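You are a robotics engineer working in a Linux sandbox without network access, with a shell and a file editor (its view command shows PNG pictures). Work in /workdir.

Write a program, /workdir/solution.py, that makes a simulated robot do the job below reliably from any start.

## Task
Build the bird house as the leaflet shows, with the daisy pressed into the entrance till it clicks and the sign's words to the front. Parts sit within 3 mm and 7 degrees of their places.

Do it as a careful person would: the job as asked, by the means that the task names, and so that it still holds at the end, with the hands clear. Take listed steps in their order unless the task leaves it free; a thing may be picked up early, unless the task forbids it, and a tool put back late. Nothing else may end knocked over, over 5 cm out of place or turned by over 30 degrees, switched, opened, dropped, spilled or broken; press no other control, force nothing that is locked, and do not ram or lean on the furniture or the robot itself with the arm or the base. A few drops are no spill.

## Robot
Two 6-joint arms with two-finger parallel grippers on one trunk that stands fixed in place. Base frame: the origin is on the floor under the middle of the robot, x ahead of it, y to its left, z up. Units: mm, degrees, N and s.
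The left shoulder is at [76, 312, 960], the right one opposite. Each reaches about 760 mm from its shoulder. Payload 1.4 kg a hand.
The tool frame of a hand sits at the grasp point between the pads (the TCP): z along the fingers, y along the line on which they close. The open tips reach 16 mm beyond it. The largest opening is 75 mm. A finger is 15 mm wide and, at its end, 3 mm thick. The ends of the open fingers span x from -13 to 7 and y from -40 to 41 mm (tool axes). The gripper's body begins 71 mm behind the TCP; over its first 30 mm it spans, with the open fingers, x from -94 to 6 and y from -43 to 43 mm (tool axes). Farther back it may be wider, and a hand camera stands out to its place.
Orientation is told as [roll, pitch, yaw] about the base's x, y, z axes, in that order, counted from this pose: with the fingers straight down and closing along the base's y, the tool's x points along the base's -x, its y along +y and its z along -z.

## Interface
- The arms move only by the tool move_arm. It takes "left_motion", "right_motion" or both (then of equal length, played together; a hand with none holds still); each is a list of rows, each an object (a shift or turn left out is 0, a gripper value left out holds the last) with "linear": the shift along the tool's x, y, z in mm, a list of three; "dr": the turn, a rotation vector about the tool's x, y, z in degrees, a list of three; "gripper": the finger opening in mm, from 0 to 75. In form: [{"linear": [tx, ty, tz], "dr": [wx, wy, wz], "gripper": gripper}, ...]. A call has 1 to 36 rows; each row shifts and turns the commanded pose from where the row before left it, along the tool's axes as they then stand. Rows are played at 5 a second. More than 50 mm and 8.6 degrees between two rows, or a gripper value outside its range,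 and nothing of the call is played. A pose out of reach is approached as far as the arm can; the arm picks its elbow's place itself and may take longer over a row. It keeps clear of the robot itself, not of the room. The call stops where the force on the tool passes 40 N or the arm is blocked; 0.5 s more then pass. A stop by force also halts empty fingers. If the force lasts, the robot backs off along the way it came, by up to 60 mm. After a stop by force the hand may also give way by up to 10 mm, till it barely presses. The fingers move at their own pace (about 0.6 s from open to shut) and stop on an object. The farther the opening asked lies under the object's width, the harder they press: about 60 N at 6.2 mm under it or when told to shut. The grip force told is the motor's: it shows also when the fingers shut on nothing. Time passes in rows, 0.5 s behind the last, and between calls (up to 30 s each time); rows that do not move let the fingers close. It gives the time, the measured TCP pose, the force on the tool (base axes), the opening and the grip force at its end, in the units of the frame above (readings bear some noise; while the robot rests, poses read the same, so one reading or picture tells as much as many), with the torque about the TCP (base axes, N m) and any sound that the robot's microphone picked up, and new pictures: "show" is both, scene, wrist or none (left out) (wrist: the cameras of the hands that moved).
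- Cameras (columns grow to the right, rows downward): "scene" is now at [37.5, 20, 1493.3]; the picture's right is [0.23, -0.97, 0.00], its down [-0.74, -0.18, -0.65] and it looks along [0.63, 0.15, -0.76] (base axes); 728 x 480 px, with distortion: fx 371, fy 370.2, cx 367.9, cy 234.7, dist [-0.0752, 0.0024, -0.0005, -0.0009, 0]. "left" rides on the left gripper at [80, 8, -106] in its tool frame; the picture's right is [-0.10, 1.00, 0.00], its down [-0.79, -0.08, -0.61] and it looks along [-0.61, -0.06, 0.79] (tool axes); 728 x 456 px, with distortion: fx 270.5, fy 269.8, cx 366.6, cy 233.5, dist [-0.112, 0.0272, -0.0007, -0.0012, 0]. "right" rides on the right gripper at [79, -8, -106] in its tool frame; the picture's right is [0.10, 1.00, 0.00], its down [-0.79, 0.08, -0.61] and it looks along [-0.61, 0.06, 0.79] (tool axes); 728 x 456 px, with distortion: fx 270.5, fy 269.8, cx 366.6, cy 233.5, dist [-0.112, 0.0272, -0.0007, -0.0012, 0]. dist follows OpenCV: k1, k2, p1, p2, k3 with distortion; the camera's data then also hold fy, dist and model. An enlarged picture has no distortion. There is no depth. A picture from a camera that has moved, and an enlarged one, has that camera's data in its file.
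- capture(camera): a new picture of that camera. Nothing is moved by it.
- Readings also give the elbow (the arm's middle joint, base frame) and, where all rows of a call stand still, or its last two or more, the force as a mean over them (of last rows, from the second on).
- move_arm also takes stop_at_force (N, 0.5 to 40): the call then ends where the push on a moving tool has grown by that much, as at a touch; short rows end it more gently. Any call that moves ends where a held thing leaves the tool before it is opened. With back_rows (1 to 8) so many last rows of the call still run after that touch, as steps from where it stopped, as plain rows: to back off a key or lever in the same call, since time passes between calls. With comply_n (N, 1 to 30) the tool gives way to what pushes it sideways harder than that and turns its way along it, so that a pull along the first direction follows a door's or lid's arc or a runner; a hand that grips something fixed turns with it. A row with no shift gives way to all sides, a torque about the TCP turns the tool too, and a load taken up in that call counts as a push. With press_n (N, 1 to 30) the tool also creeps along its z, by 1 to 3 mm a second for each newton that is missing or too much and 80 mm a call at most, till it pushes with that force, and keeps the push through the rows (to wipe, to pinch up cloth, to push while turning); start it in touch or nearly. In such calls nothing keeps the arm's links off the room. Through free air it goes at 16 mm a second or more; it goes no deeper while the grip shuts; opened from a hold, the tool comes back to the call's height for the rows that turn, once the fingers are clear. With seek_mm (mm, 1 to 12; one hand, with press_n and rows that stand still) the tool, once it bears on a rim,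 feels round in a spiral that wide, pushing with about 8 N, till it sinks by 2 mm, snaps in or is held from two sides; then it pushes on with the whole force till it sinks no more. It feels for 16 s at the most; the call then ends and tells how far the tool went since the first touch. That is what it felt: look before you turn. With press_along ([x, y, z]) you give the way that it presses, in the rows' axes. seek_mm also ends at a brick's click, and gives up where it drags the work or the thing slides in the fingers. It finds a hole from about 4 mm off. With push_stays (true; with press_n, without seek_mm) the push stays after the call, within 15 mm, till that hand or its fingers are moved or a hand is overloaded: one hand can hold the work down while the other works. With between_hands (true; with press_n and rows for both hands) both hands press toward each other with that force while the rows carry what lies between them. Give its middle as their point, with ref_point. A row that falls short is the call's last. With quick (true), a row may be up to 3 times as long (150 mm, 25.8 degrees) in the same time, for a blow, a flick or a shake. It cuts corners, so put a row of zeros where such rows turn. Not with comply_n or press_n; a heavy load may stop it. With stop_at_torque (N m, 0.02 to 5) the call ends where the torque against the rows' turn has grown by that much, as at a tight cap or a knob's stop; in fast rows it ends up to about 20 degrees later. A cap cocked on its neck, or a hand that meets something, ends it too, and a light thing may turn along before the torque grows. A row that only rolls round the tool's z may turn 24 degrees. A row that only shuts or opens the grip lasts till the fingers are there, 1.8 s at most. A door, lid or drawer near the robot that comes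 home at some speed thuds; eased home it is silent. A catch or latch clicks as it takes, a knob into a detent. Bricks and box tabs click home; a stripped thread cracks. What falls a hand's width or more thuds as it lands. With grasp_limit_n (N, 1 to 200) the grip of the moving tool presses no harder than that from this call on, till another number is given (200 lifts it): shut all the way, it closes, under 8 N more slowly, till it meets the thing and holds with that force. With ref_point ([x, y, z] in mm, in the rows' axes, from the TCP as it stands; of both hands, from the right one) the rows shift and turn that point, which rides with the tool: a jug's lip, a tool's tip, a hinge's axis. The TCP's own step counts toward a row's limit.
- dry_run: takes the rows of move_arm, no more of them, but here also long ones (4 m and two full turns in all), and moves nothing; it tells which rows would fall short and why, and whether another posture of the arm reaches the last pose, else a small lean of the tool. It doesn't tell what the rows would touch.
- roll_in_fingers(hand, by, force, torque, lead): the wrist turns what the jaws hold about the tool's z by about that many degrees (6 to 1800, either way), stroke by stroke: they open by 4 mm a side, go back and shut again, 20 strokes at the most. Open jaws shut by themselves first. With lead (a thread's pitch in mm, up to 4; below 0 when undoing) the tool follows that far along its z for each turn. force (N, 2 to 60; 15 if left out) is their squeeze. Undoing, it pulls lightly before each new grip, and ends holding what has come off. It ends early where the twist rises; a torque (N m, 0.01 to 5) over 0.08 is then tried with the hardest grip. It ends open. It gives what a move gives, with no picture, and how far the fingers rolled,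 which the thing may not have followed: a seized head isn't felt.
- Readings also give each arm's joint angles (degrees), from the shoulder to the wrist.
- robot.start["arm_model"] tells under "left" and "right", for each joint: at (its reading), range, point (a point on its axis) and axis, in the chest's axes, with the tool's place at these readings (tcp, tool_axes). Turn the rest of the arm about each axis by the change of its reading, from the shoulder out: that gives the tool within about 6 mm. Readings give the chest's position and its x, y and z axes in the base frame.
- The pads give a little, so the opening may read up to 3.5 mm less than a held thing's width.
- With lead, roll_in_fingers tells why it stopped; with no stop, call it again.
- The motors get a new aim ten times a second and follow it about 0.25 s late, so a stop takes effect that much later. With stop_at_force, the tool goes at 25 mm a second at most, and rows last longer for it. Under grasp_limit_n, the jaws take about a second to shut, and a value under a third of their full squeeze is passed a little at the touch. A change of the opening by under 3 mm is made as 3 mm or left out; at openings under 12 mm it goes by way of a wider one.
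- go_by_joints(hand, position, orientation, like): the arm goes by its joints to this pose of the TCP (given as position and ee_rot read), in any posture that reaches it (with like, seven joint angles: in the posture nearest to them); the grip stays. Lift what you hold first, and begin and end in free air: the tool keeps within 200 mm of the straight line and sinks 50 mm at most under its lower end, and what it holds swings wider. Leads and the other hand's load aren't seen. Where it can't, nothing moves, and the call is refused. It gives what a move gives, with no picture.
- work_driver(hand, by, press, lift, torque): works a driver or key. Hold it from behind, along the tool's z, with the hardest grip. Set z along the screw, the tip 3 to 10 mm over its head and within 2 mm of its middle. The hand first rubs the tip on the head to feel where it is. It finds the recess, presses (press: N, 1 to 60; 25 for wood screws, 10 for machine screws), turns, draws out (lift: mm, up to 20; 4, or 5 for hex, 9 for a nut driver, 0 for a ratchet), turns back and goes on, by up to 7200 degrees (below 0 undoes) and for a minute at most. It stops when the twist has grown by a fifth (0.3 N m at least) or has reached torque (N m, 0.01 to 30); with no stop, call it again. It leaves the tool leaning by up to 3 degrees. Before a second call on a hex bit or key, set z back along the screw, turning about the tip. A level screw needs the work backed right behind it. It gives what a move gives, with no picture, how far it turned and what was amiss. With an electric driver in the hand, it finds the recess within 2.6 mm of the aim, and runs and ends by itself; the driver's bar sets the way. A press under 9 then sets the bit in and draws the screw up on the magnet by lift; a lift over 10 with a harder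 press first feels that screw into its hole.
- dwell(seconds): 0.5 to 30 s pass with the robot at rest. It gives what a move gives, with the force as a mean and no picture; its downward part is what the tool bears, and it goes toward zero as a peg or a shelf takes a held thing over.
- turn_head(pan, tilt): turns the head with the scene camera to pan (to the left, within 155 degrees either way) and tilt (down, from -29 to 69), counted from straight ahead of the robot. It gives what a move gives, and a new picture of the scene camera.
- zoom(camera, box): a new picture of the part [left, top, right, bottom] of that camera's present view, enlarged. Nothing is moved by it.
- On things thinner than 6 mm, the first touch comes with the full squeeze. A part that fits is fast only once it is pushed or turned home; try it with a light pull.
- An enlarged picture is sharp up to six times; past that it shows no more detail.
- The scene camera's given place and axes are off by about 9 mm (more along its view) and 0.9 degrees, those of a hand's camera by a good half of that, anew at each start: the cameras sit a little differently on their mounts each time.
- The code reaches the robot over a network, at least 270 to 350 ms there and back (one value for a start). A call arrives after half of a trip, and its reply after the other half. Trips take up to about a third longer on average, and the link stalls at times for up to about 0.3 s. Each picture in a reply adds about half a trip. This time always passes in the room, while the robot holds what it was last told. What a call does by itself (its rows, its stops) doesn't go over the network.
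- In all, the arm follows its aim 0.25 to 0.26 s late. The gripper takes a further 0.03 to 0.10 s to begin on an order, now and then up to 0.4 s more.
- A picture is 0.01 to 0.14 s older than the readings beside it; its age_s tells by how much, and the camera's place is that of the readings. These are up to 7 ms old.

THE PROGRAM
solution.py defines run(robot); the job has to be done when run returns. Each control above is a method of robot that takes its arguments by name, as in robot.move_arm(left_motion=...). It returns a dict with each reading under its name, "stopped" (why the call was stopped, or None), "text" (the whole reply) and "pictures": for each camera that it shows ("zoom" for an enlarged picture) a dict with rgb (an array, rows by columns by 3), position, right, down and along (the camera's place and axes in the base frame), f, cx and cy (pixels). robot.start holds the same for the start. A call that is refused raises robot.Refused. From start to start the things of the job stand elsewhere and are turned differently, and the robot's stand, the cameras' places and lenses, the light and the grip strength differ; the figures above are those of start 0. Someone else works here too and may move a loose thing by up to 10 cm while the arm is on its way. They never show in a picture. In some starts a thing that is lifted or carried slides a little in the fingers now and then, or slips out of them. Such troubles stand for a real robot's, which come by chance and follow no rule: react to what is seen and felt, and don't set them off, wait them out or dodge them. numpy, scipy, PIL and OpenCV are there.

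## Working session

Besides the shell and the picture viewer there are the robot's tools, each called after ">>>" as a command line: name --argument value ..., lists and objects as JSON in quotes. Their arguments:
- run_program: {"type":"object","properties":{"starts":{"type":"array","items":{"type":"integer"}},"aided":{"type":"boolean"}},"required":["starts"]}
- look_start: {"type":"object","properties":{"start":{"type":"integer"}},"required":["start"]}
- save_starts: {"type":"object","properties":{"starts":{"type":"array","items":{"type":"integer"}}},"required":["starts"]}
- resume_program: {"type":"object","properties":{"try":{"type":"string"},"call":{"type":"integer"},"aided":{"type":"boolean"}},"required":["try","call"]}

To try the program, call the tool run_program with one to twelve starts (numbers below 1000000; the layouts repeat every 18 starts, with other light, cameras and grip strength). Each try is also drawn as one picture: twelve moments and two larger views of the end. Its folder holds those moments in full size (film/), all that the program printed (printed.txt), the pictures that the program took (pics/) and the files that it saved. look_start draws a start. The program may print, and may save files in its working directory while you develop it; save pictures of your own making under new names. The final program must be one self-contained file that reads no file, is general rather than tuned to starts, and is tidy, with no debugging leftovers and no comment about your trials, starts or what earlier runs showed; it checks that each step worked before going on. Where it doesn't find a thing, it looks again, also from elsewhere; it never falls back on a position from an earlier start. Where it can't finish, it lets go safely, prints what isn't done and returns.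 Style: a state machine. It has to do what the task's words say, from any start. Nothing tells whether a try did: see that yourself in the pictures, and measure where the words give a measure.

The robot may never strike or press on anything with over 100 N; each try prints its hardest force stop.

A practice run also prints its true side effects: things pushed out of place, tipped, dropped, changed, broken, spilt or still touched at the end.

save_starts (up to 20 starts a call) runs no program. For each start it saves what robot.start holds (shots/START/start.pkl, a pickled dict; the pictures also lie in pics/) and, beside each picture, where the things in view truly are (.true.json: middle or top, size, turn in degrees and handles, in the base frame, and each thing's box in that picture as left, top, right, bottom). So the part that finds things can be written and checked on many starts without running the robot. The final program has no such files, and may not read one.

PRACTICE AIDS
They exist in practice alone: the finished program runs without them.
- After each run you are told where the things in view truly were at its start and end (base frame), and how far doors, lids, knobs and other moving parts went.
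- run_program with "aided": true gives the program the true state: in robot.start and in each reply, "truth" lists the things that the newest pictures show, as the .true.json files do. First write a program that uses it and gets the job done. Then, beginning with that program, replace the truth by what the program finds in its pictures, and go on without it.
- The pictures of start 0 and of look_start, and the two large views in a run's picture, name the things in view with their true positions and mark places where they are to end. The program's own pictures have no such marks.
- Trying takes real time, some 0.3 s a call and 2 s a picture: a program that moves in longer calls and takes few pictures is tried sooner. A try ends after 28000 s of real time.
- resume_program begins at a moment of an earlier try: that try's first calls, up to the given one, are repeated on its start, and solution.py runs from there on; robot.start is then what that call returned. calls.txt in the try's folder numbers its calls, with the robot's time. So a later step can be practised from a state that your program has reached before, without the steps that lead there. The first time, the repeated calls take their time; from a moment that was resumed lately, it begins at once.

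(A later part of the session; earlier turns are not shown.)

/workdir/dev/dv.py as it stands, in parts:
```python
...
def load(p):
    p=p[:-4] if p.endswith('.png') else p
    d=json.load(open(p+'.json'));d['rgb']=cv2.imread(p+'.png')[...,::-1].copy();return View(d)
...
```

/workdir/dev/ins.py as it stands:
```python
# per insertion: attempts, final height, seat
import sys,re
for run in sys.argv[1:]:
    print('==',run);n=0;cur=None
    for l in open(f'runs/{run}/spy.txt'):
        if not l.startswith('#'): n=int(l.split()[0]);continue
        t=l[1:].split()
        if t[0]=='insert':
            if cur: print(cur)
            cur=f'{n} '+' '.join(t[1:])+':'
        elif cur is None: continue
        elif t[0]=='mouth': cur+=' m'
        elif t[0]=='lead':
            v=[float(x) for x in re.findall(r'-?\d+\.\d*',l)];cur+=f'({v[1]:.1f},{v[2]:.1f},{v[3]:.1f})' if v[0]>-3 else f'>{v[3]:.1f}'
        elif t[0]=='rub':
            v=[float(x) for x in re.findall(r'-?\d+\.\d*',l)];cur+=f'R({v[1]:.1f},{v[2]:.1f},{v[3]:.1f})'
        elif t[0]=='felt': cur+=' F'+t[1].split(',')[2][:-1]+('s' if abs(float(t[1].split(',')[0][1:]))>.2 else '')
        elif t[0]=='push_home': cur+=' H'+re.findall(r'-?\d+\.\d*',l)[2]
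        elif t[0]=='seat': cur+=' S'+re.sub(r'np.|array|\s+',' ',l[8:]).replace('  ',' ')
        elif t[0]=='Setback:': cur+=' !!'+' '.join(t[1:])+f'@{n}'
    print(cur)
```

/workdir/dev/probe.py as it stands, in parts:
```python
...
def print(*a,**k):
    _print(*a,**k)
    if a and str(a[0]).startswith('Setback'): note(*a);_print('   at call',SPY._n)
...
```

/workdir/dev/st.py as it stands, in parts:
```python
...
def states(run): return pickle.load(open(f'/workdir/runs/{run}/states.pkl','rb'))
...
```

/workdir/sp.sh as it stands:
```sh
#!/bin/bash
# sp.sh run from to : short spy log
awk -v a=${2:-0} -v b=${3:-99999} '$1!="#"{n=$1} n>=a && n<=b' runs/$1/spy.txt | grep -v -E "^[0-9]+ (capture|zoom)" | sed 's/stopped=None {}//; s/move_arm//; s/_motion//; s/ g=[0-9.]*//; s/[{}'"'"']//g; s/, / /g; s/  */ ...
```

```bash
cd /workdir; python dev/ins.py 029_start11 | cut -c1-400; ./sp.sh 029_start11 104 234 230 | grep -v "felt\|mouth" | head -120
```

```text
== 029_start11
70 post 2 L20/40: m m m(0.1,-0.2,-4.4)>-6.6 H0.3 S ( True_, ([-0.2, 0.2, -0.3, -0.2, -0.1, 0.3]))  !!the right arm was stopped on its way.@120 !!the right arm was stopped on its way.@121 !!the right arm was stopped on its way.@122 !!the right arm was stopped on its way.@123 m
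166 post 0 L20/40: !!the post has slid in the fingers.@171 m
183 post 0 L20/0.0: m m(1.6,-0.2,-0.4)R(3.3,-2.2,-0.2) F-0.4 m F-0.4(1.2,0.4,-0.1)R(3.8,-0.9,-0.3) F-0.4s !!the post has slid in the fingers.@203 m
214 post None L20/0.0: m m(0.6,0.6,-2.3)>-6.0 H-0.1 S ( True_, ([ 0.2, -0. , -0.1, 0. , 0.3, -0.6])) 
104 right: 1 t=199.0 p=[565.3 41.3 856.8] r=[5.5 -43.8 -0.4] f=[6.2 5.3 0.2] gap=33.6 
105 right: 1 t=200.1 p=[565.0 38.8 857.7] r=[5.3 -43.6 -0.3] f=[3.2 1.6 -0.5] gap=33.6 
106 right: 1 t=201.3 p=[565.7 41.2 863.9] r=[5.9 -43.7 -1.0] f=[7.3 5.8 -0.6] gap=33.6 
107 right: 1 t=202.4 p=[564.2 40.3 858.7] r=[5.5 -43.5 -0.6] f=[2.4 2.2 1.0] gap=33.6 
108 right: 1 t=203.5 p=[564.8 39.8 859.0] r=[5.5 -43.5 -0.6] f=[-4.1 -3.5 -1.6] gap=33.6 
109 right: 1 t=204.8 p=[565.5 39.4 859.8] r=[5.5 -43.7 -0.7] f=[0.3 1.2 -0.3] gap=19.2 
110 right: 36 stop_at_force: 20 t=213.4 p=[463.8 37.1 866.1] r=[-2.9 -46.2 66.8] f=[-0.9 -1.5 -0.7] gap=19.2 
111 right: 26 stop_at_force: 20 t=219.6 p=[453.2 -8.9 854.5] r=[-6.5 -40.5 131.7] f=[-3.1 -1.4 0.5] gap=19.2 
113 right: 5 t=222.1 p=[455.4 -8.3 853.9] r=[-7.3 -39.4 136.4] f=[-6.0 -2.0 -0.4] gap=19.2 
115 right: 5 t=224.6 p=[457.2 -8.9 851.9] r=[-7.4 -39.8 133.4] f=[2.7 1.0 0.2] gap=19.2 
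116 right: 1 t=225.7 p=[457.1 -9.7 853.6] r=[-7.5 -40.2 133.6] f=[-1.3 -0.7 -0.1] gap=19.2 
117 right: 1 t=226.7 p=[457.0 -8.9 851.8] r=[-7.4 -40.2 133.2] f=[1.9 0.7 -0.1] gap=19.2 
118 right: 1 t=228.0 p=[454.7 -10.3 851.4] r=[-6.7 -40.4 132.9] f=[0.4 -0.5 -0.5] gap=28.3 
119 right: 8 t=230.7 p=[491.9 -1.5 900.8] r=[-17.9 -37.4 139.8] f=[-12.8 -3.5 -3.9] gap=28.3 
# survey post None
120 right: 36 t=232.5 p=[513.6 -86.9 913.0] r=[-8.5 -35.3 118.5] f=[-9.2 -1.0 -4.0] gap=28.3 TEXT right hand out of reach approached as far as the arm can: row 4 (row 4: joint 4 at its end (1 is at the shoulder); short by 13.0 mm 
# Setback: the right arm was stopped on its way.
# recover post None
# survey post None
121 right: 33 t=234.4 p=[514.6 -184.6 928.2] r=[0.7 -30.4 94.2] f=[0.4 1.0 -1.3] gap=28.3 TEXT right hand out of reach approached as far as the arm can: row 5 (row 5: joint 4 at its end (1 is at the shoulder); short by 24.0 mm and
# Setback: the right arm was stopped on its way.
# recover post None
# survey post None
122 right: 29 t=236.8 p=[481.4 -312.5 957.1] r=[7.6 -21.2 61.6] f=[-6.0 0.8 -3.8] gap=28.3 TEXT right hand out of reach approached as far as the arm can: row 7 (row 7: joint 4 at its end (1 is at the shoulder); short by 22.0 mm an
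# Setback: the right arm was stopped on its way.
# recover post None
# survey post None
123 right: 23 t=240.8 p=[309.1 -497.3 1017.3] r=[4.8 -4.9 -9.0] f=[0.9 -0.9 -0.6] gap=28.3 TEXT right hand out of reach approached as far as the arm can: row 15 (row 15: joint 4 at its end (1 is at the shoulder); short by 16.0 mm 
# Setback: the right arm was stopped on its way.
# recover post None
# survey post None
124 right: 9 t=243.6 p=[186.5 -518.8 1025.3] r=[-0.6 -3.0 -54.7] f=[1.3 -1.4 1.9] gap=28.3 
125 turn_head pan: 0 tilt: 52 t=244.9 p=[186.4 -518.6 1025.3] r=[-0.6 -2.9 -54.7] f=[0.4 -0.7 1.5] gap=28.3 
# choose post None
# turn_plate post None
128 right: 36 t=255.6 p=[474.0 -118.5 913.3] r=[0.6 -31.6 26.6] f=[1.9 1.0 0.7] gap=34.3 
129 right: 5 t=257.4 p=[446.8 -23.5 903.9] r=[0.7 -36.0 38.2] f=[0.0 -1.2 1.0] gap=34.3 
132 right: 6 t=260.9 p=[449.1 -14.9 872.3] r=[1.4 -35.8 37.4] f=[-4.3 -4.4 0.4] gap=34.3 
133 right: 4 t=262.6 p=[454.3 -9.8 860.6] r=[1.5 -35.6 37.7] f=[-2.5 -0.5 0.1] gap=34.3 
134 right: 1 t=263.7 p=[454.0 -5.7 861.0] r=[1.2 -36.2 38.1] f=[0.7 0.4 0.6] gap=34.3 
135 right: 1 t=264.8 p=[454.6 -7.0 860.3] r=[1.2 -36.2 38.0] f=[1.0 0.3 1.8] gap=34.3 
136 right: 1 t=266.1 p=[454.1 -7.0 860.3] r=[1.4 -36.2 37.9] f=[1.1 0.1 1.4] gap=19.2 
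137 right: 33 stop_at_force: 20 t=274.0 p=[447.3 -25.2 858.7] r=[-7.8 -32.7 91.2] f=[4.1 -1.1 2.4] gap=19.2 
139 right: 6 t=276.9 p=[432.7 -9.6 858.7] r=[-8.2 -32.7 94.8] f=[2.7 -1.2 1.2] gap=19.2 
141 right: 1 t=278.6 p=[427.4 -8.1 859.0] r=[-8.3 -33.1 95.8] f=[3.5 -0.2 0.7] gap=19.2 
143 right: 6 t=281.5 p=[427.6 -6.7 859.0] r=[-7.8 -32.1 94.2] f=[5.1 2.6 0.3] gap=19.2 
144 right: 1 t=282.6 p=[427.2 -5.8 858.3] r=[-8.0 -31.6 93.9] f=[-0.4 -2.2 0.8] gap=19.2 
145 right: 1 t=283.7 p=[427.2 -5.4 858.7] r=[-8.1 -31.5 94.0] f=[0.4 -0.7 0.6] gap=19.2 
146 right: 1 t=284.8 p=[427.3 -5.6 858.5] r=[-8.1 -31.6 94.0] f=[-0.4 -0.4 0.5] gap=19.2 
147 right: 1 t=285.9 p=[427.4 -5.5 858.5] r=[-8.0 -31.7 94.0] f=[-4.2 -3.8 -0.2] gap=19.2 
148 right: 1 t=286.9 p=[427.0 -5.1 859.2] r=[-8.1 -31.7 94.3] f=[-0.7 -2.1 -1.5] gap=19.2 
149 right: 1 t=288.6 p=[428.3 2.4 862.9] r=[-8.9 -33.1 95.3] f=[0.8 1.0 -0.2] gap=28.3 
150 right: 8 t=291.1 p=[425.8 3.0 905.8] r=[-8.6 -34.6 96.1] f=[0.7 -1.0 -0.6] gap=28.3 
# survey post None
151 right: 36 t=299.3 p=[261.4 -512.4 1003.0] r=[2.8 -8.5 -37.0] f=[0.8 -0.4 1.0] gap=28.3 
152 right: 5 t=301.4 p=[197.7 -525.4 1016.8] r=[0.8 -5.0 -54.6] f=[-1.9 1.2 -2.4] gap=28.3 
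153 turn_head pan: 0 tilt: 52 t=302.8 p=[196.2 -525.1 1017.1] r=[0.8 -4.8 -54.9] f=[-0.1 0.5 -0.2] gap=28.3 
# choose post None
# pick post 0 L20/40
156 left: 35 t=313.0 p=[405.6 226.7 874.7] r=[2.6 -36.3 7.5] f=[1.5 -1.2 0.8] gap=34.3 
159 left: 6 t=316.5 p=[422.8 231.2 852.2] r=[2.2 -35.9 7.2] f=[-2.2 0.2 -0.1] gap=34.3 
160 left: 4 t=318.2 p=[431.7 231.3 840.4] r=[1.7 -36.1 7.6] f=[-1.1 0.0 0.6] gap=34.3 
161 left: 1 t=319.2 p=[433.8 231.5 840.2] r=[1.3 -35.9 7.5] f=[-0.7 1.3 0.2] gap=34.3 
162 left: 1 t=320.5 p=[435.2 231.9 840.5] r=[1.5 -36.1 7.1] f=[-0.3 -0.3 -0.8] gap=19.2 
163 left: 6 t=322.6 p=[433.4 232.3 871.6] r=[1.6 -35.6 7.0] f=[-0.1 0.2 -1.6] gap=19.2 
# steady post 0 L20/40
# carry post 0 L20/40
164 left: 21 t=327.6 p=[532.8 -16.5 882.9] r=[3.5 -37.1 -1.8] f=[-6.0 6.2 -1.0] gap=19.2 
# insert post 0 L20/40
167 left: 4 t=331.2 p=[531.3 -17.5 874.0] r=[2.8 -37.1 -0.9] f=[0.8 -0.6 -0.1] gap=19.2 
168 left: 4 t=332.9 p=[530.9 -18.4 864.6] r=[2.7 -37.2 -0.8] f=[0.2 -0.1 0.3] gap=19.2 
169 left: 2 t=334.2 p=[530.8 -18.5 861.3] r=[2.7 -37.1 -0.9] f=[-1.4 1.2 0.1] gap=19.2 
# Setback: the post has slid in the fingers.
# recover post 0 L20/40
172 left: 4 t=337.7 p=[530.7 -18.6 861.3] r=[2.7 -37.1 -0.9] f=[0.1 0.3 0.1] gap=19.2 
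173 left: 5 t=339.6 p=[530.0 -17.0 872.6] r=[3.0 -36.8 -1.0] f=[0.2 -0.2 -0.8] gap=19.2 
# survey post 0 L20/40
174 left: 36 t=348.1 p=[321.9 501.1 1007.1] r=[4.2 -11.3 40.7] f=[1.2 0.4 -0.4] gap=19.2 
175 left: 10 t=351.0 p=[192.7 523.8 1019.2] r=[-0.6 -5.0 55.5] f=[2.3 1.4 1.0] gap=19.2 
176 turn_head pan: 0 tilt: 52 t=352.4 p=[196.6 -525.7 1017.9] r=[0.8 -4.9 -54.9] f=[0.1 0.3 0.5] gap=28.3 
# choose post None
# steady post 0 L20/0.0
# carry post 0 L20/0.0
180 left: 36 t=363.1 p=[532.5 183.1 960.5] r=[7.9 -38.6 6.9] f=[-5.8 3.9 -2.6] gap=19.2 
181 left: 13 t=366.6 p=[530.4 -20.5 877.3] r=[2.3 -48.4 -1.0] f=[3.2 -2.7 1.0] gap=19.2 
# insert post 0 L20/0.0
184 left: 4 t=370.1 p=[527.7 -15.1 870.0] r=[2.4 -47.3 0.1] f=[-0.8 0.6 0.8] gap=19.2 
185 left: 4 t=371.8 p=[526.8 -14.9 861.9] r=[2.5 -47.3 0.0] f=[-0.2 0.0 0.2] gap=19.2 
188 left: 2 t=374.3 p=[526.2 -15.2 861.6] r=[3.0 -46.9 -0.9] f=[-0.9 0.1 -0.3] gap=19.2 
189 left: 4 t=376.0 p=[528.3 -16.5 854.6] r=[2.3 -47.4 -0.4] f=[-2.4 2.5 1.5] gap=19.2 
192 left: 4 t=379.4 p=[529.3 -16.8 850.9] r=[2.5 -47.7 -1.1] f=[-0.2 -0.4 1.1] gap=19.2 
# lead -2.6 -> [ 1.6 -0.2 -0.4 -0.1 -0.1 0.1]
193 left: 20 t=384.3 p=[530.1 -18.4 850.9] r=[2.1 -48.4 -1.1] f=[2.7 -3.2 1.7] gap=19.2 
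# rub -5.5 -> [ 3.3 -2.2 -0.2 -0.3 -0.8 -0.2]
194 left: 5 t=386.2 p=[527.8 -15.1 856.2] r=[3.4 -46.9 -2.1] f=[-1.3 1.4 -1.7] gap=19.2 
195 left: 4 t=387.9 p=[528.9 -16.2 853.9] r=[2.7 -47.5 -1.6] f=[0.5 -0.8 0.9] gap=19.2 
198 left: 4 t=391.1 p=[528.4 -16.6 850.7] r=[2.7 -48.2 -1.2] f=[-1.8 1.3 0.9] gap=19.2 
# lead -2.6 -> [ 1.2 0.4 -0.1 0.1 -0.5 0.1]
199 left: 20 t=396.1 p=[530.6 -17.5 850.4] r=[2.2 -48.5 -0.6] f=[0.2 -0.6 3.7] gap=19.2 
# rub -5.5 -> [ 3.8 -0.9 -0.3 -0.3 -0.8 0.3]
200 left: 5 t=397.9 p=[527.2 -15.2 855.5] r=[3.3 -47.0 -1.4] f=[-0.5 0.8 -0.9] gap=19.2 
201 left: 4 t=399.6 p=[528.5 -16.7 853.4] r=[2.7 -47.7 -1.3] f=[-0.1 -1.3 0.1] gap=19.2 
# Setback: the post has slid in the fingers.
# recover post 0 L20/0.0
204 left: 4 t=402.9 p=[528.4 -16.7 853.4] r=[2.8 -47.7 -1.3] f=[0.1 -0.7 0.8] gap=19.2 
205 left: 5 t=404.7 p=[527.6 -15.9 865.4] r=[3.2 -47.4 -1.6] f=[3.5 -2.9 -2.0] gap=19.2 
# survey post 0 L20/0.0
206 left: 36 t=413.5 p=[269.7 508.1 1057.6] r=[4.2 -20.9 44.5] f=[1.4 1.0 1.1] gap=19.2 
207 left: 14 t=417.2 p=[194.1 524.4 1021.3] r=[0.1 -5.2 54.9] f=[-3.5 -2.5 -3.2] gap=19.2 
208 turn_head pan: 0 tilt: 52 t=418.5 p=[196.6 -525.9 1018.1] r=[0.8 -5.0 -54.9] f=[0.0 -0.2 0.1] gap=28.3 
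# choose post None
# stow post None
# carry post None L20/0.0
211 left: 36 t=429.1 p=[401.1 201.0 951.9] r=[3.7 -36.4 8.1] f=[2.7 -1.6 0.4] gap=19.2 
212 left: 8 t=431.6 p=[441.7 164.1 883.7] r=[2.8 -37.5 7.2] f=[-1.0 0.5 0.4] gap=19.2 
# insert post None L20/0.0
215 left: 4 t=434.6 p=[443.2 163.4 872.9] r=[2.8 -37.6 7.1] f=[2.5 -2.4 -0.3] gap=19.2 
216 left: 4 t=436.3 p=[443.0 164.3 863.8] r=[2.8 -37.6 7.1] f=[0.9 -0.4 1.1] gap=19.2 
219 left: 2 t=439.0 p=[442.2 164.5 862.7] r=[3.0 -37.5 6.9] f=[0.8 -0.9 -0.4] gap=19.2 
220 left: 4 t=440.7 p=[441.7 164.8 855.9] r=[2.6 -37.9 7.1] f=[-0.3 -0.1 1.3] gap=19.2 
```

```bash
cd /workdir && cat > dev/pl.py <<'E'
import pickle,sys,numpy as np
np.set_printoptions(precision=1,suppress=True,linewidth=170)
S,PL=pickle.load(open(f'runs/{sys.argv[1]}/states.pkl','rb'))
for p in PL:
    if int(sys.argv[2])<=p[0]<=int(sys.argv[3]): print(p[0],p[1],p[4],'aim-read',(p[2]-p[3])[:3,3],'f',p[5])
E
python dev/pl.py 029_start11 108 125; python dev/pl.py 029_start12 664 676; ./sp.sh 029_start12 664 676 260; awk '$1>=165 && $1<=171' runs/029_start11/vision.txt | cut -c1-150; python dev/show.py 029_start11 165 166 170 171; for r in 25 21 4 5 12; do python dev/ins.py 029_start$r | grep -o "([-0-9.,]*)[>.0-9-]*R([-0-9.,]*)"; done | tr '\n' ' '
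```

```text
108 right [ 37.6  55.3  58.4  26.6 110.5  28.6] aim-read [ 1.7 -0.9  4.8] f [-4.1 -3.5 -1.6]
109 right [ 37.5  55.3  58.3  26.6 110.5  28.6] aim-read [ 1.  -0.5  4. ] f [ 0.3  1.2 -0.3]
111 right [  27.5   55.3   54.8   73.5   49.2 -103.1] aim-read [-1.3 -0.4 -1.9] f [-3.1 -1.4  0.5]
113 right [  27.8   58.1   49.4   78.5   50.4 -108.1] aim-read [-4.7 -0.8 -2.6] f [-6.  -2.  -0.4]
115 right [  27.5   56.4   53.2   74.2   49.8 -104.6] aim-read [-2.5  1.2  4.9] f [2.7 1.  0.2]
116 right [  27.3   56.3   53.    74.7   49.4 -105. ] aim-read [-3.6  1.6  3.4] f [-1.3 -0.7 -0.1]
117 right [  27.4   56.3   53.5   74.    49.4 -104.6] aim-read [-4.5  1.1  4. ] f [ 1.9  0.7 -0.1]
118 right [  27.4   56.3   53.6   74.6   49.4 -104.7] aim-read [-2.2  2.5  4.4] f [ 0.4 -0.5 -0.5]
119 right [  26.3   56.8   41.9   77.5   49.2 -106. ] aim-read [-34.3 -18.3  -2.8] f [-12.8  -3.5  -3.9]
120 right [ 18.   52.3  45.8  78.9  53.9 -96.8] aim-read [0. 0. 0.] f [-9.2 -1.  -4. ]
121 right [  8.6  46.7  51.1  80.5  59.6 -85.3] aim-read [0. 0. 0.] f [ 0.4  1.  -1.3]
122 right [ -5.2  37.9  58.6  82.4  67.6 -68. ] aim-read [0. 0. 0.] f [-6.   0.8 -3.8]
123 right [-38.   17.7  74.9  85.4  83.5 -29.1] aim-read [0. 0. 0.] f [ 0.9 -0.9 -0.6]
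124 right [-59.    3.3  90.3  83.3  90.4  -4.2] aim-read [ 8.5 -6.2 -5.3] f [ 1.3 -1.4  1.9]
665 left [ 30.8  55.4  39.4  74.2  68.6 -53.9] aim-read [-1.5  3.4 -4.1] f [ 2.8 -1.7  2.1]
666 left [ 30.6  54.5  41.2  73.1  68.5 -53.5] aim-read [-1.   5.7 -5.5] f [ 3.6 -2.7  2.4]
667 left [ 30.5  54.6  41.3  73.   68.4 -53.5] aim-read [-1.3  6.6 -5.8] f [-5.1  1.6 -0.2]
668 left [ 30.5  54.6  41.1  73.2  68.7 -53.4] aim-read [-1.2  7.5 -7.1] f [ 7.4 -3.8  4.6]
669 left [ 30.5  54.5  41.3  73.   68.6 -53.5] aim-read [-1.2  8.  -7.8] f [ 2.6 -2.4  1.8]
670 left [ 30.4  55.3  41.3  73.8  69.8 -53.5] aim-read [ 0.7  2.7 -0.1] f [ 1.2 -0.7 -1.5]
671 left [ 29.8  58.8  26.8  75.9  71.1 -53.9] aim-read [-37.4  23.8  -0.9] f [ 2.3 -2.4 -3. ]
672 left [ 28.9  58.2  26.1  77.   71.2 -53.3] aim-read [0. 0. 0.] f [ 0.8 -1.2 -1.5]
673 left [ 20.4  53.2  32.1  80.1  74.9 -49.6] aim-read [0. 0. 0.] f [ 5.2 -1.7 -1.6]
674 left [  2.7  42.1  43.8  83.8  80.4 -39.9] aim-read [0. 0. 0.] f [-5.8  0.7 -4.2]
675 left [-58.9   4.4  85.4  87.1  93.3  -4.1] aim-read [ 14.6   0.5 -22.1] f [0.4 1.3 1.5]
665 left: 6 t=1283.5 p=[481.7 16.5 906.7] r=[-3.5 -23.7 -86.0] f=[2.8 -1.7 2.1] gap=2.9 
666 left: 1 t=1284.6 p=[481.3 18.1 906.3] r=[-3.5 -23.9 -85.5] f=[3.6 -2.7 2.4] gap=2.9 
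667 left: 1 t=1285.6 p=[482.0 19.0 905.6] r=[-3.7 -23.9 -85.3] f=[-5.1 1.6 -0.2] gap=2.9 
668 left: 1 t=1286.6 p=[481.8 19.1 906.4] r=[-3.5 -23.7 -85.4] f=[7.4 -3.8 4.6] gap=2.9 
669 left: 1 t=1287.6 p=[481.9 19.6 906.0] r=[-3.6 -23.7 -85.3] f=[2.6 -2.4 1.8] gap=2.9 
670 left: 1 t=1288.8 p=[480.0 24.9 898.3] r=[-4.3 -21.9 -84.8] f=[1.2 -0.7 -1.5] gap=11.9 
671 left: 7 t=1291.3 p=[517.1 15.5 936.9] r=[4.8 -25.8 -87.9] f=[2.3 -2.4 -3.0] gap=12.2 
# survey fence None
672 left: 36 t=1292.3 p=[519.2 23.9 944.9] r=[4.8 -25.9 -86.4] f=[0.8 -1.2 -1.5] gap=12.2 TEXT left hand out of reach approached as far as the arm can: row 1 (row 1: joint 4 at its end (1 is at the shoulder); short by 12.0 mm and 2.0 degrees)
# Setback: the left arm was stopped on its way.
# recover fence None
# survey fence None
673 left: 36 t=1294.1 p=[529.0 114.2 955.1] r=[1.7 -20.8 -72.2] f=[5.2 -1.7 -1.6] gap=11.9 TEXT left hand out of reach approached as far as the arm can: row 4 (row 4: joint 4 at its end (1 is at the shoulder); short by 12.0 mm and 2.0 degrees)
# Setback: the left arm was stopped on its way.
# recover fence None
# survey fence None
674 left: 34 t=1296.7 p=[506.4 278.8 988.3] r=[-0.7 -14.0 -43.4] f=[-5.8 0.7 -4.2] gap=11.9 TEXT left hand out of reach approached as far as the arm can: row 8 (row 8: joint 4 at its end (1 is at the shoulder); short by 11.0 mm and 2.0 degrees)
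# Setback: the left arm was stopped on its way.
# recover fence None
# survey fence None
675 left: 27 t=1303.0 p=[180.4 524.5 1042.1] r=[3.5 -2.9 54.8] f=[0.4 1.3 1.5] gap=11.9 
676 turn_head pan: 0 tilt: 52 t=1304.3 p=[195.9 -525.1 1019.9] r=[0.1 -5.1 -54.8] f=[0.5 -1.0 0.0] gap=14.2 
166 post sup=0.75 n=130 d=[-0.41 -0.07 -0.22  0.09  0.19 -0.02] at=[517.7 -26.9 807.6] yaw=-1.1 up=1.00
166 post sup=0.75 n=130 d=[-0.4  -0.07 -0.23  0.09  0.15 -0.02] at=[517.7 -26.9 807.6] yaw=-1.1 up=1.00
166 post sup=0.75 n=130 d=[-0.39 -0.08 -0.37  0.1   0.75 -0.02] at=[517.7 -26.9 807.5] yaw=-1.1 up=1.00
166 plate sup=0.99 n=39 d=[ 3.11 -5.39  0.08 -0.15 -0.38 -0.06] at=[450.4  12.  766.1] yaw=-90.8 up=1.00
171 post sup=0.68 n=62 d=[-0.2  -0.17  0.2   0.    0.08 -0.04] at=[518.2 -28.8 786.5] yaw=-0.6 up=1.00
171 post sup=0.69 n=61 d=[-0.03 -0.18  0.08 -0.01  0.02 -0.03] at=[518.3 -28.8 786.4] yaw=-0.6 up=1.00
171 post sup=0.81 n=46 d=[ 3.56 -0.03 -2.33  0.11 -1.26  0.  ] at=[505.5 -28.5 786.1] yaw=-0.6 up=0.98
(0.9,0.7,0.3)R(3.4,-1.0,-0.1) (1.3,0.9,-0.2)R(3.4,-0.5,-0.6) (0.2,0.5,-0.3)R(0.7,0.2,-7.9) (0.9,-0.8,-0.5)R(3.7,-2.3,1.3) (1.4,-1.2,2.2)R(3.5,-3.5,1.4) (2.2,-2.5,-1.1)>-0.4R(4.0,-4.4,-0.5) (1.5,-2.0,-0.8)>-0.3R(-0.0,0.9,-6.9) (-1.1,-2.6,0.9)R(-2.2,-5.0,1.1) (-0.4,-1.7,-0.2)R(-1.8,-4.2,0.4) (1.2,-0.9,1.1)R(3.5,0.4,0.9) (0.0,0.6,-0.6)R(-0.2,0.5,-6.8) (7.5,-3.6,2.3)R(10.4,-4.2,1.8) (3.2,-0.6,0.4)R(8.1,-4.2,0.3) (1.3,-0.5,-0.3)R(0.8,-1.9,-0.3) (-0.4,-2.3,2.3)R(-1.9,-4.6,1.5) (-0.2,-0.8,0.2)R(-2.2,-4.2,-0.5) (-2.4,0.0,0.5)R(-1.3,-2.9,-0.5) (-1.9,-3.2,2.3)R(-4.5,-4.9,1.7) (-1.1,-1.8,-0.0)R(-2.6,-3.0,-0.5) (1.0,-0.8,-0.2)R(0.2,-0.7,-9.4) (0.1,-0.9,-1.3)>-2.3R(-0.4,-0.8,-6.5) (7.0,-3.5,5.9)R(9.6,-3.7,5.5) (-0.7,0.2,-0.4)R(0.0,2.5,-0.4) (-0.7,0.2,0.0)R(-0.1,-1.3,-2.3) (0.4,2.0,-0.4)R(1.1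,3.8,0.2) (-0.4,0.4,0.2)R(0.3,-0.2,-0.4) (0.3,0.6,1.0)R(1.3,1.0,-0.3) (0.9,0.9,1.6)R(-0.0,2.2,-1.6) (0.9,0.7,1.1)R(2.1,2.1,-0.4) (-0.3,-0.1,-1.5)>-2.7R(0.1,-1.8,-2.6) (0.8,1.0,-1.2)>-1.2R(1.2,1.4,-1.5) (1.7,1.1,0.6)R(2.0,2.1,0.1) (1.6,0.9,-0.4)R(1.6,1.6,-0.2) (-0.5,0.9,-0.9)>-2.7R(0.1,-0.3,-4.0) (1.1,3.3,2.1)R(0.4,-0.1,-4.7) (-1.0,-0.0,-0.3)R(-0.5,1.1,-0.5) (1.2,-0.5,-1.6)>-2.6R(0.5,-0.3,-7.1) (-1.0,1.3,-0.8)>-0.9R(-0.3,-0.5,-8.1) (3.7,-3.1,1.3)R(5.1,-3.9,1.0) (4.8,-2.4,0.2)R(6.9,-4.5,0.3) (1.0,-0.8,-0.4)R(0.2,-0.3,-5.4) (-1.7,1.4,0.6)R(-2.6,4.2,0.7) (-1.5,1.0,-0.1)R(-2.7,2.9,-0.2) (0.4,0.4,-0.6)>-0.7R(-0.3,-0.0,-5.4) (-0.7,-1.5,-1.4)>-1.5R(0.3,0.0,-4.8) (-0.1,-0.9,-0.3)R(2.8,-3.2,0.6) (-0.4,0.1,-0.3)R(0.2,-0.3,-7.2) (7.5,-3.7,4.0)R(10.8,-6.6,3.8) (1.4,-1.2,0.7)R(5.2,-3.3,-0.0) (2.0,-2.1,-0.5)R(6.6,-4.6,-0.2) (4.3,-3.5,0.7)R(6.2,-3.9,0.4) (1.4,-0.5,-0.4)R(8.8,-4.9,-0.2) (1.8,-1.6,0.4)R(3.9,-3.0,0.0) (-1.5,2.0,1.6)R(-2.4,1.6,-0.5) (0.3,1.0,-0.9)>-2.0R(-2.0,2.3,-0.8) (-0.6,-0.3,-1.5)>-1.8R(-0.1,0.0,-4.6) 
```

View /workdir/dev/v.png

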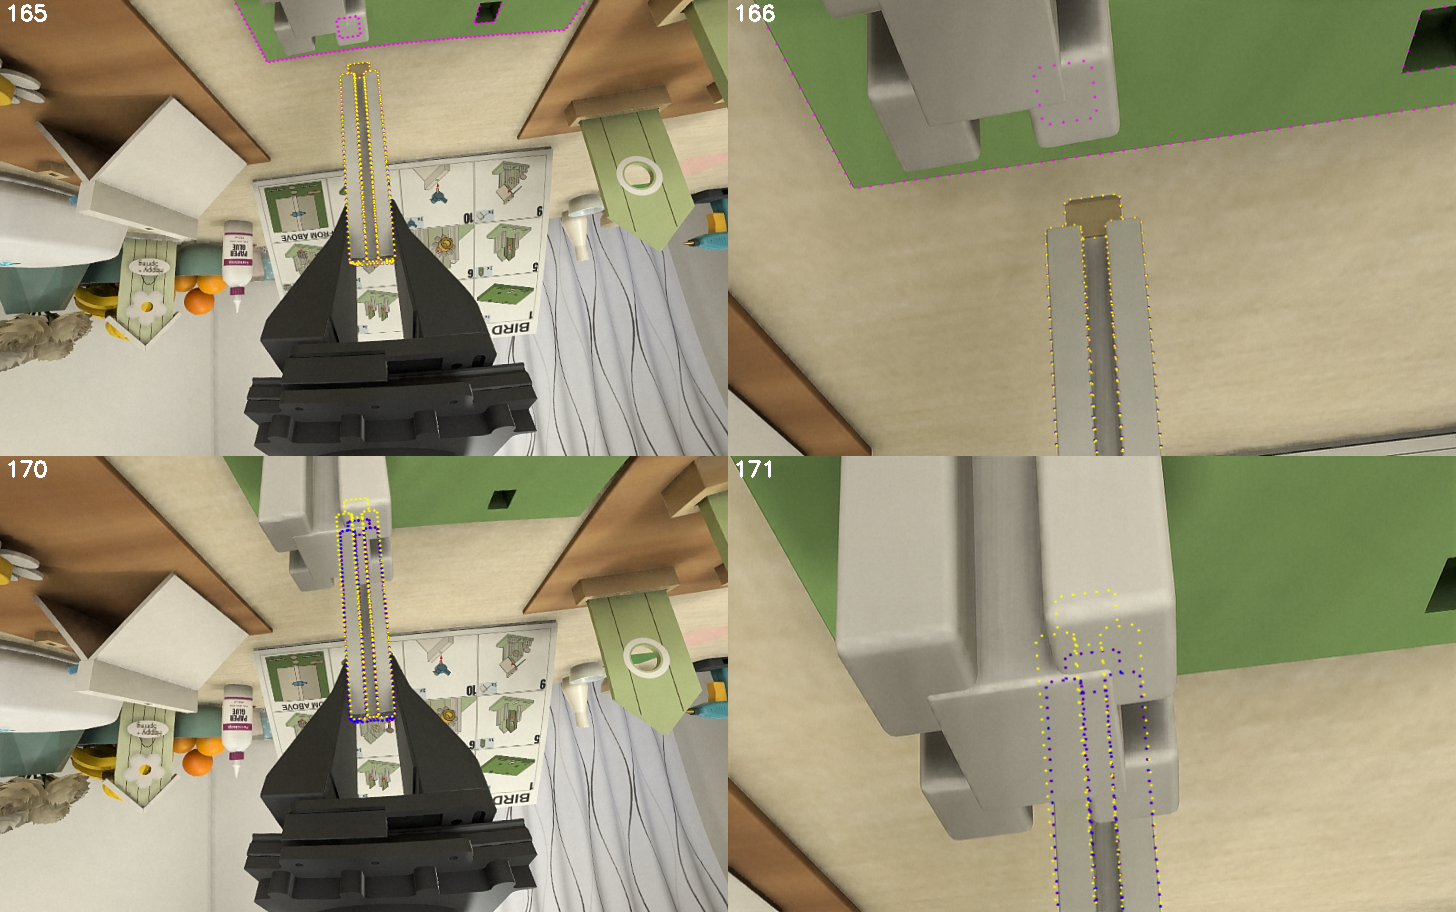

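```bash
cd /workdir && wc -l src/*.py
```

```text
   233 src/a_geometry.py
   243 src/b_vision.py
   196 src/c_parts.py
   305 src/d_arm.py
   205 src/e_plan.py
   387 src/f_scene.py
   483 src/g_hand.py
   206 src/h_job.py
  2258 total
```

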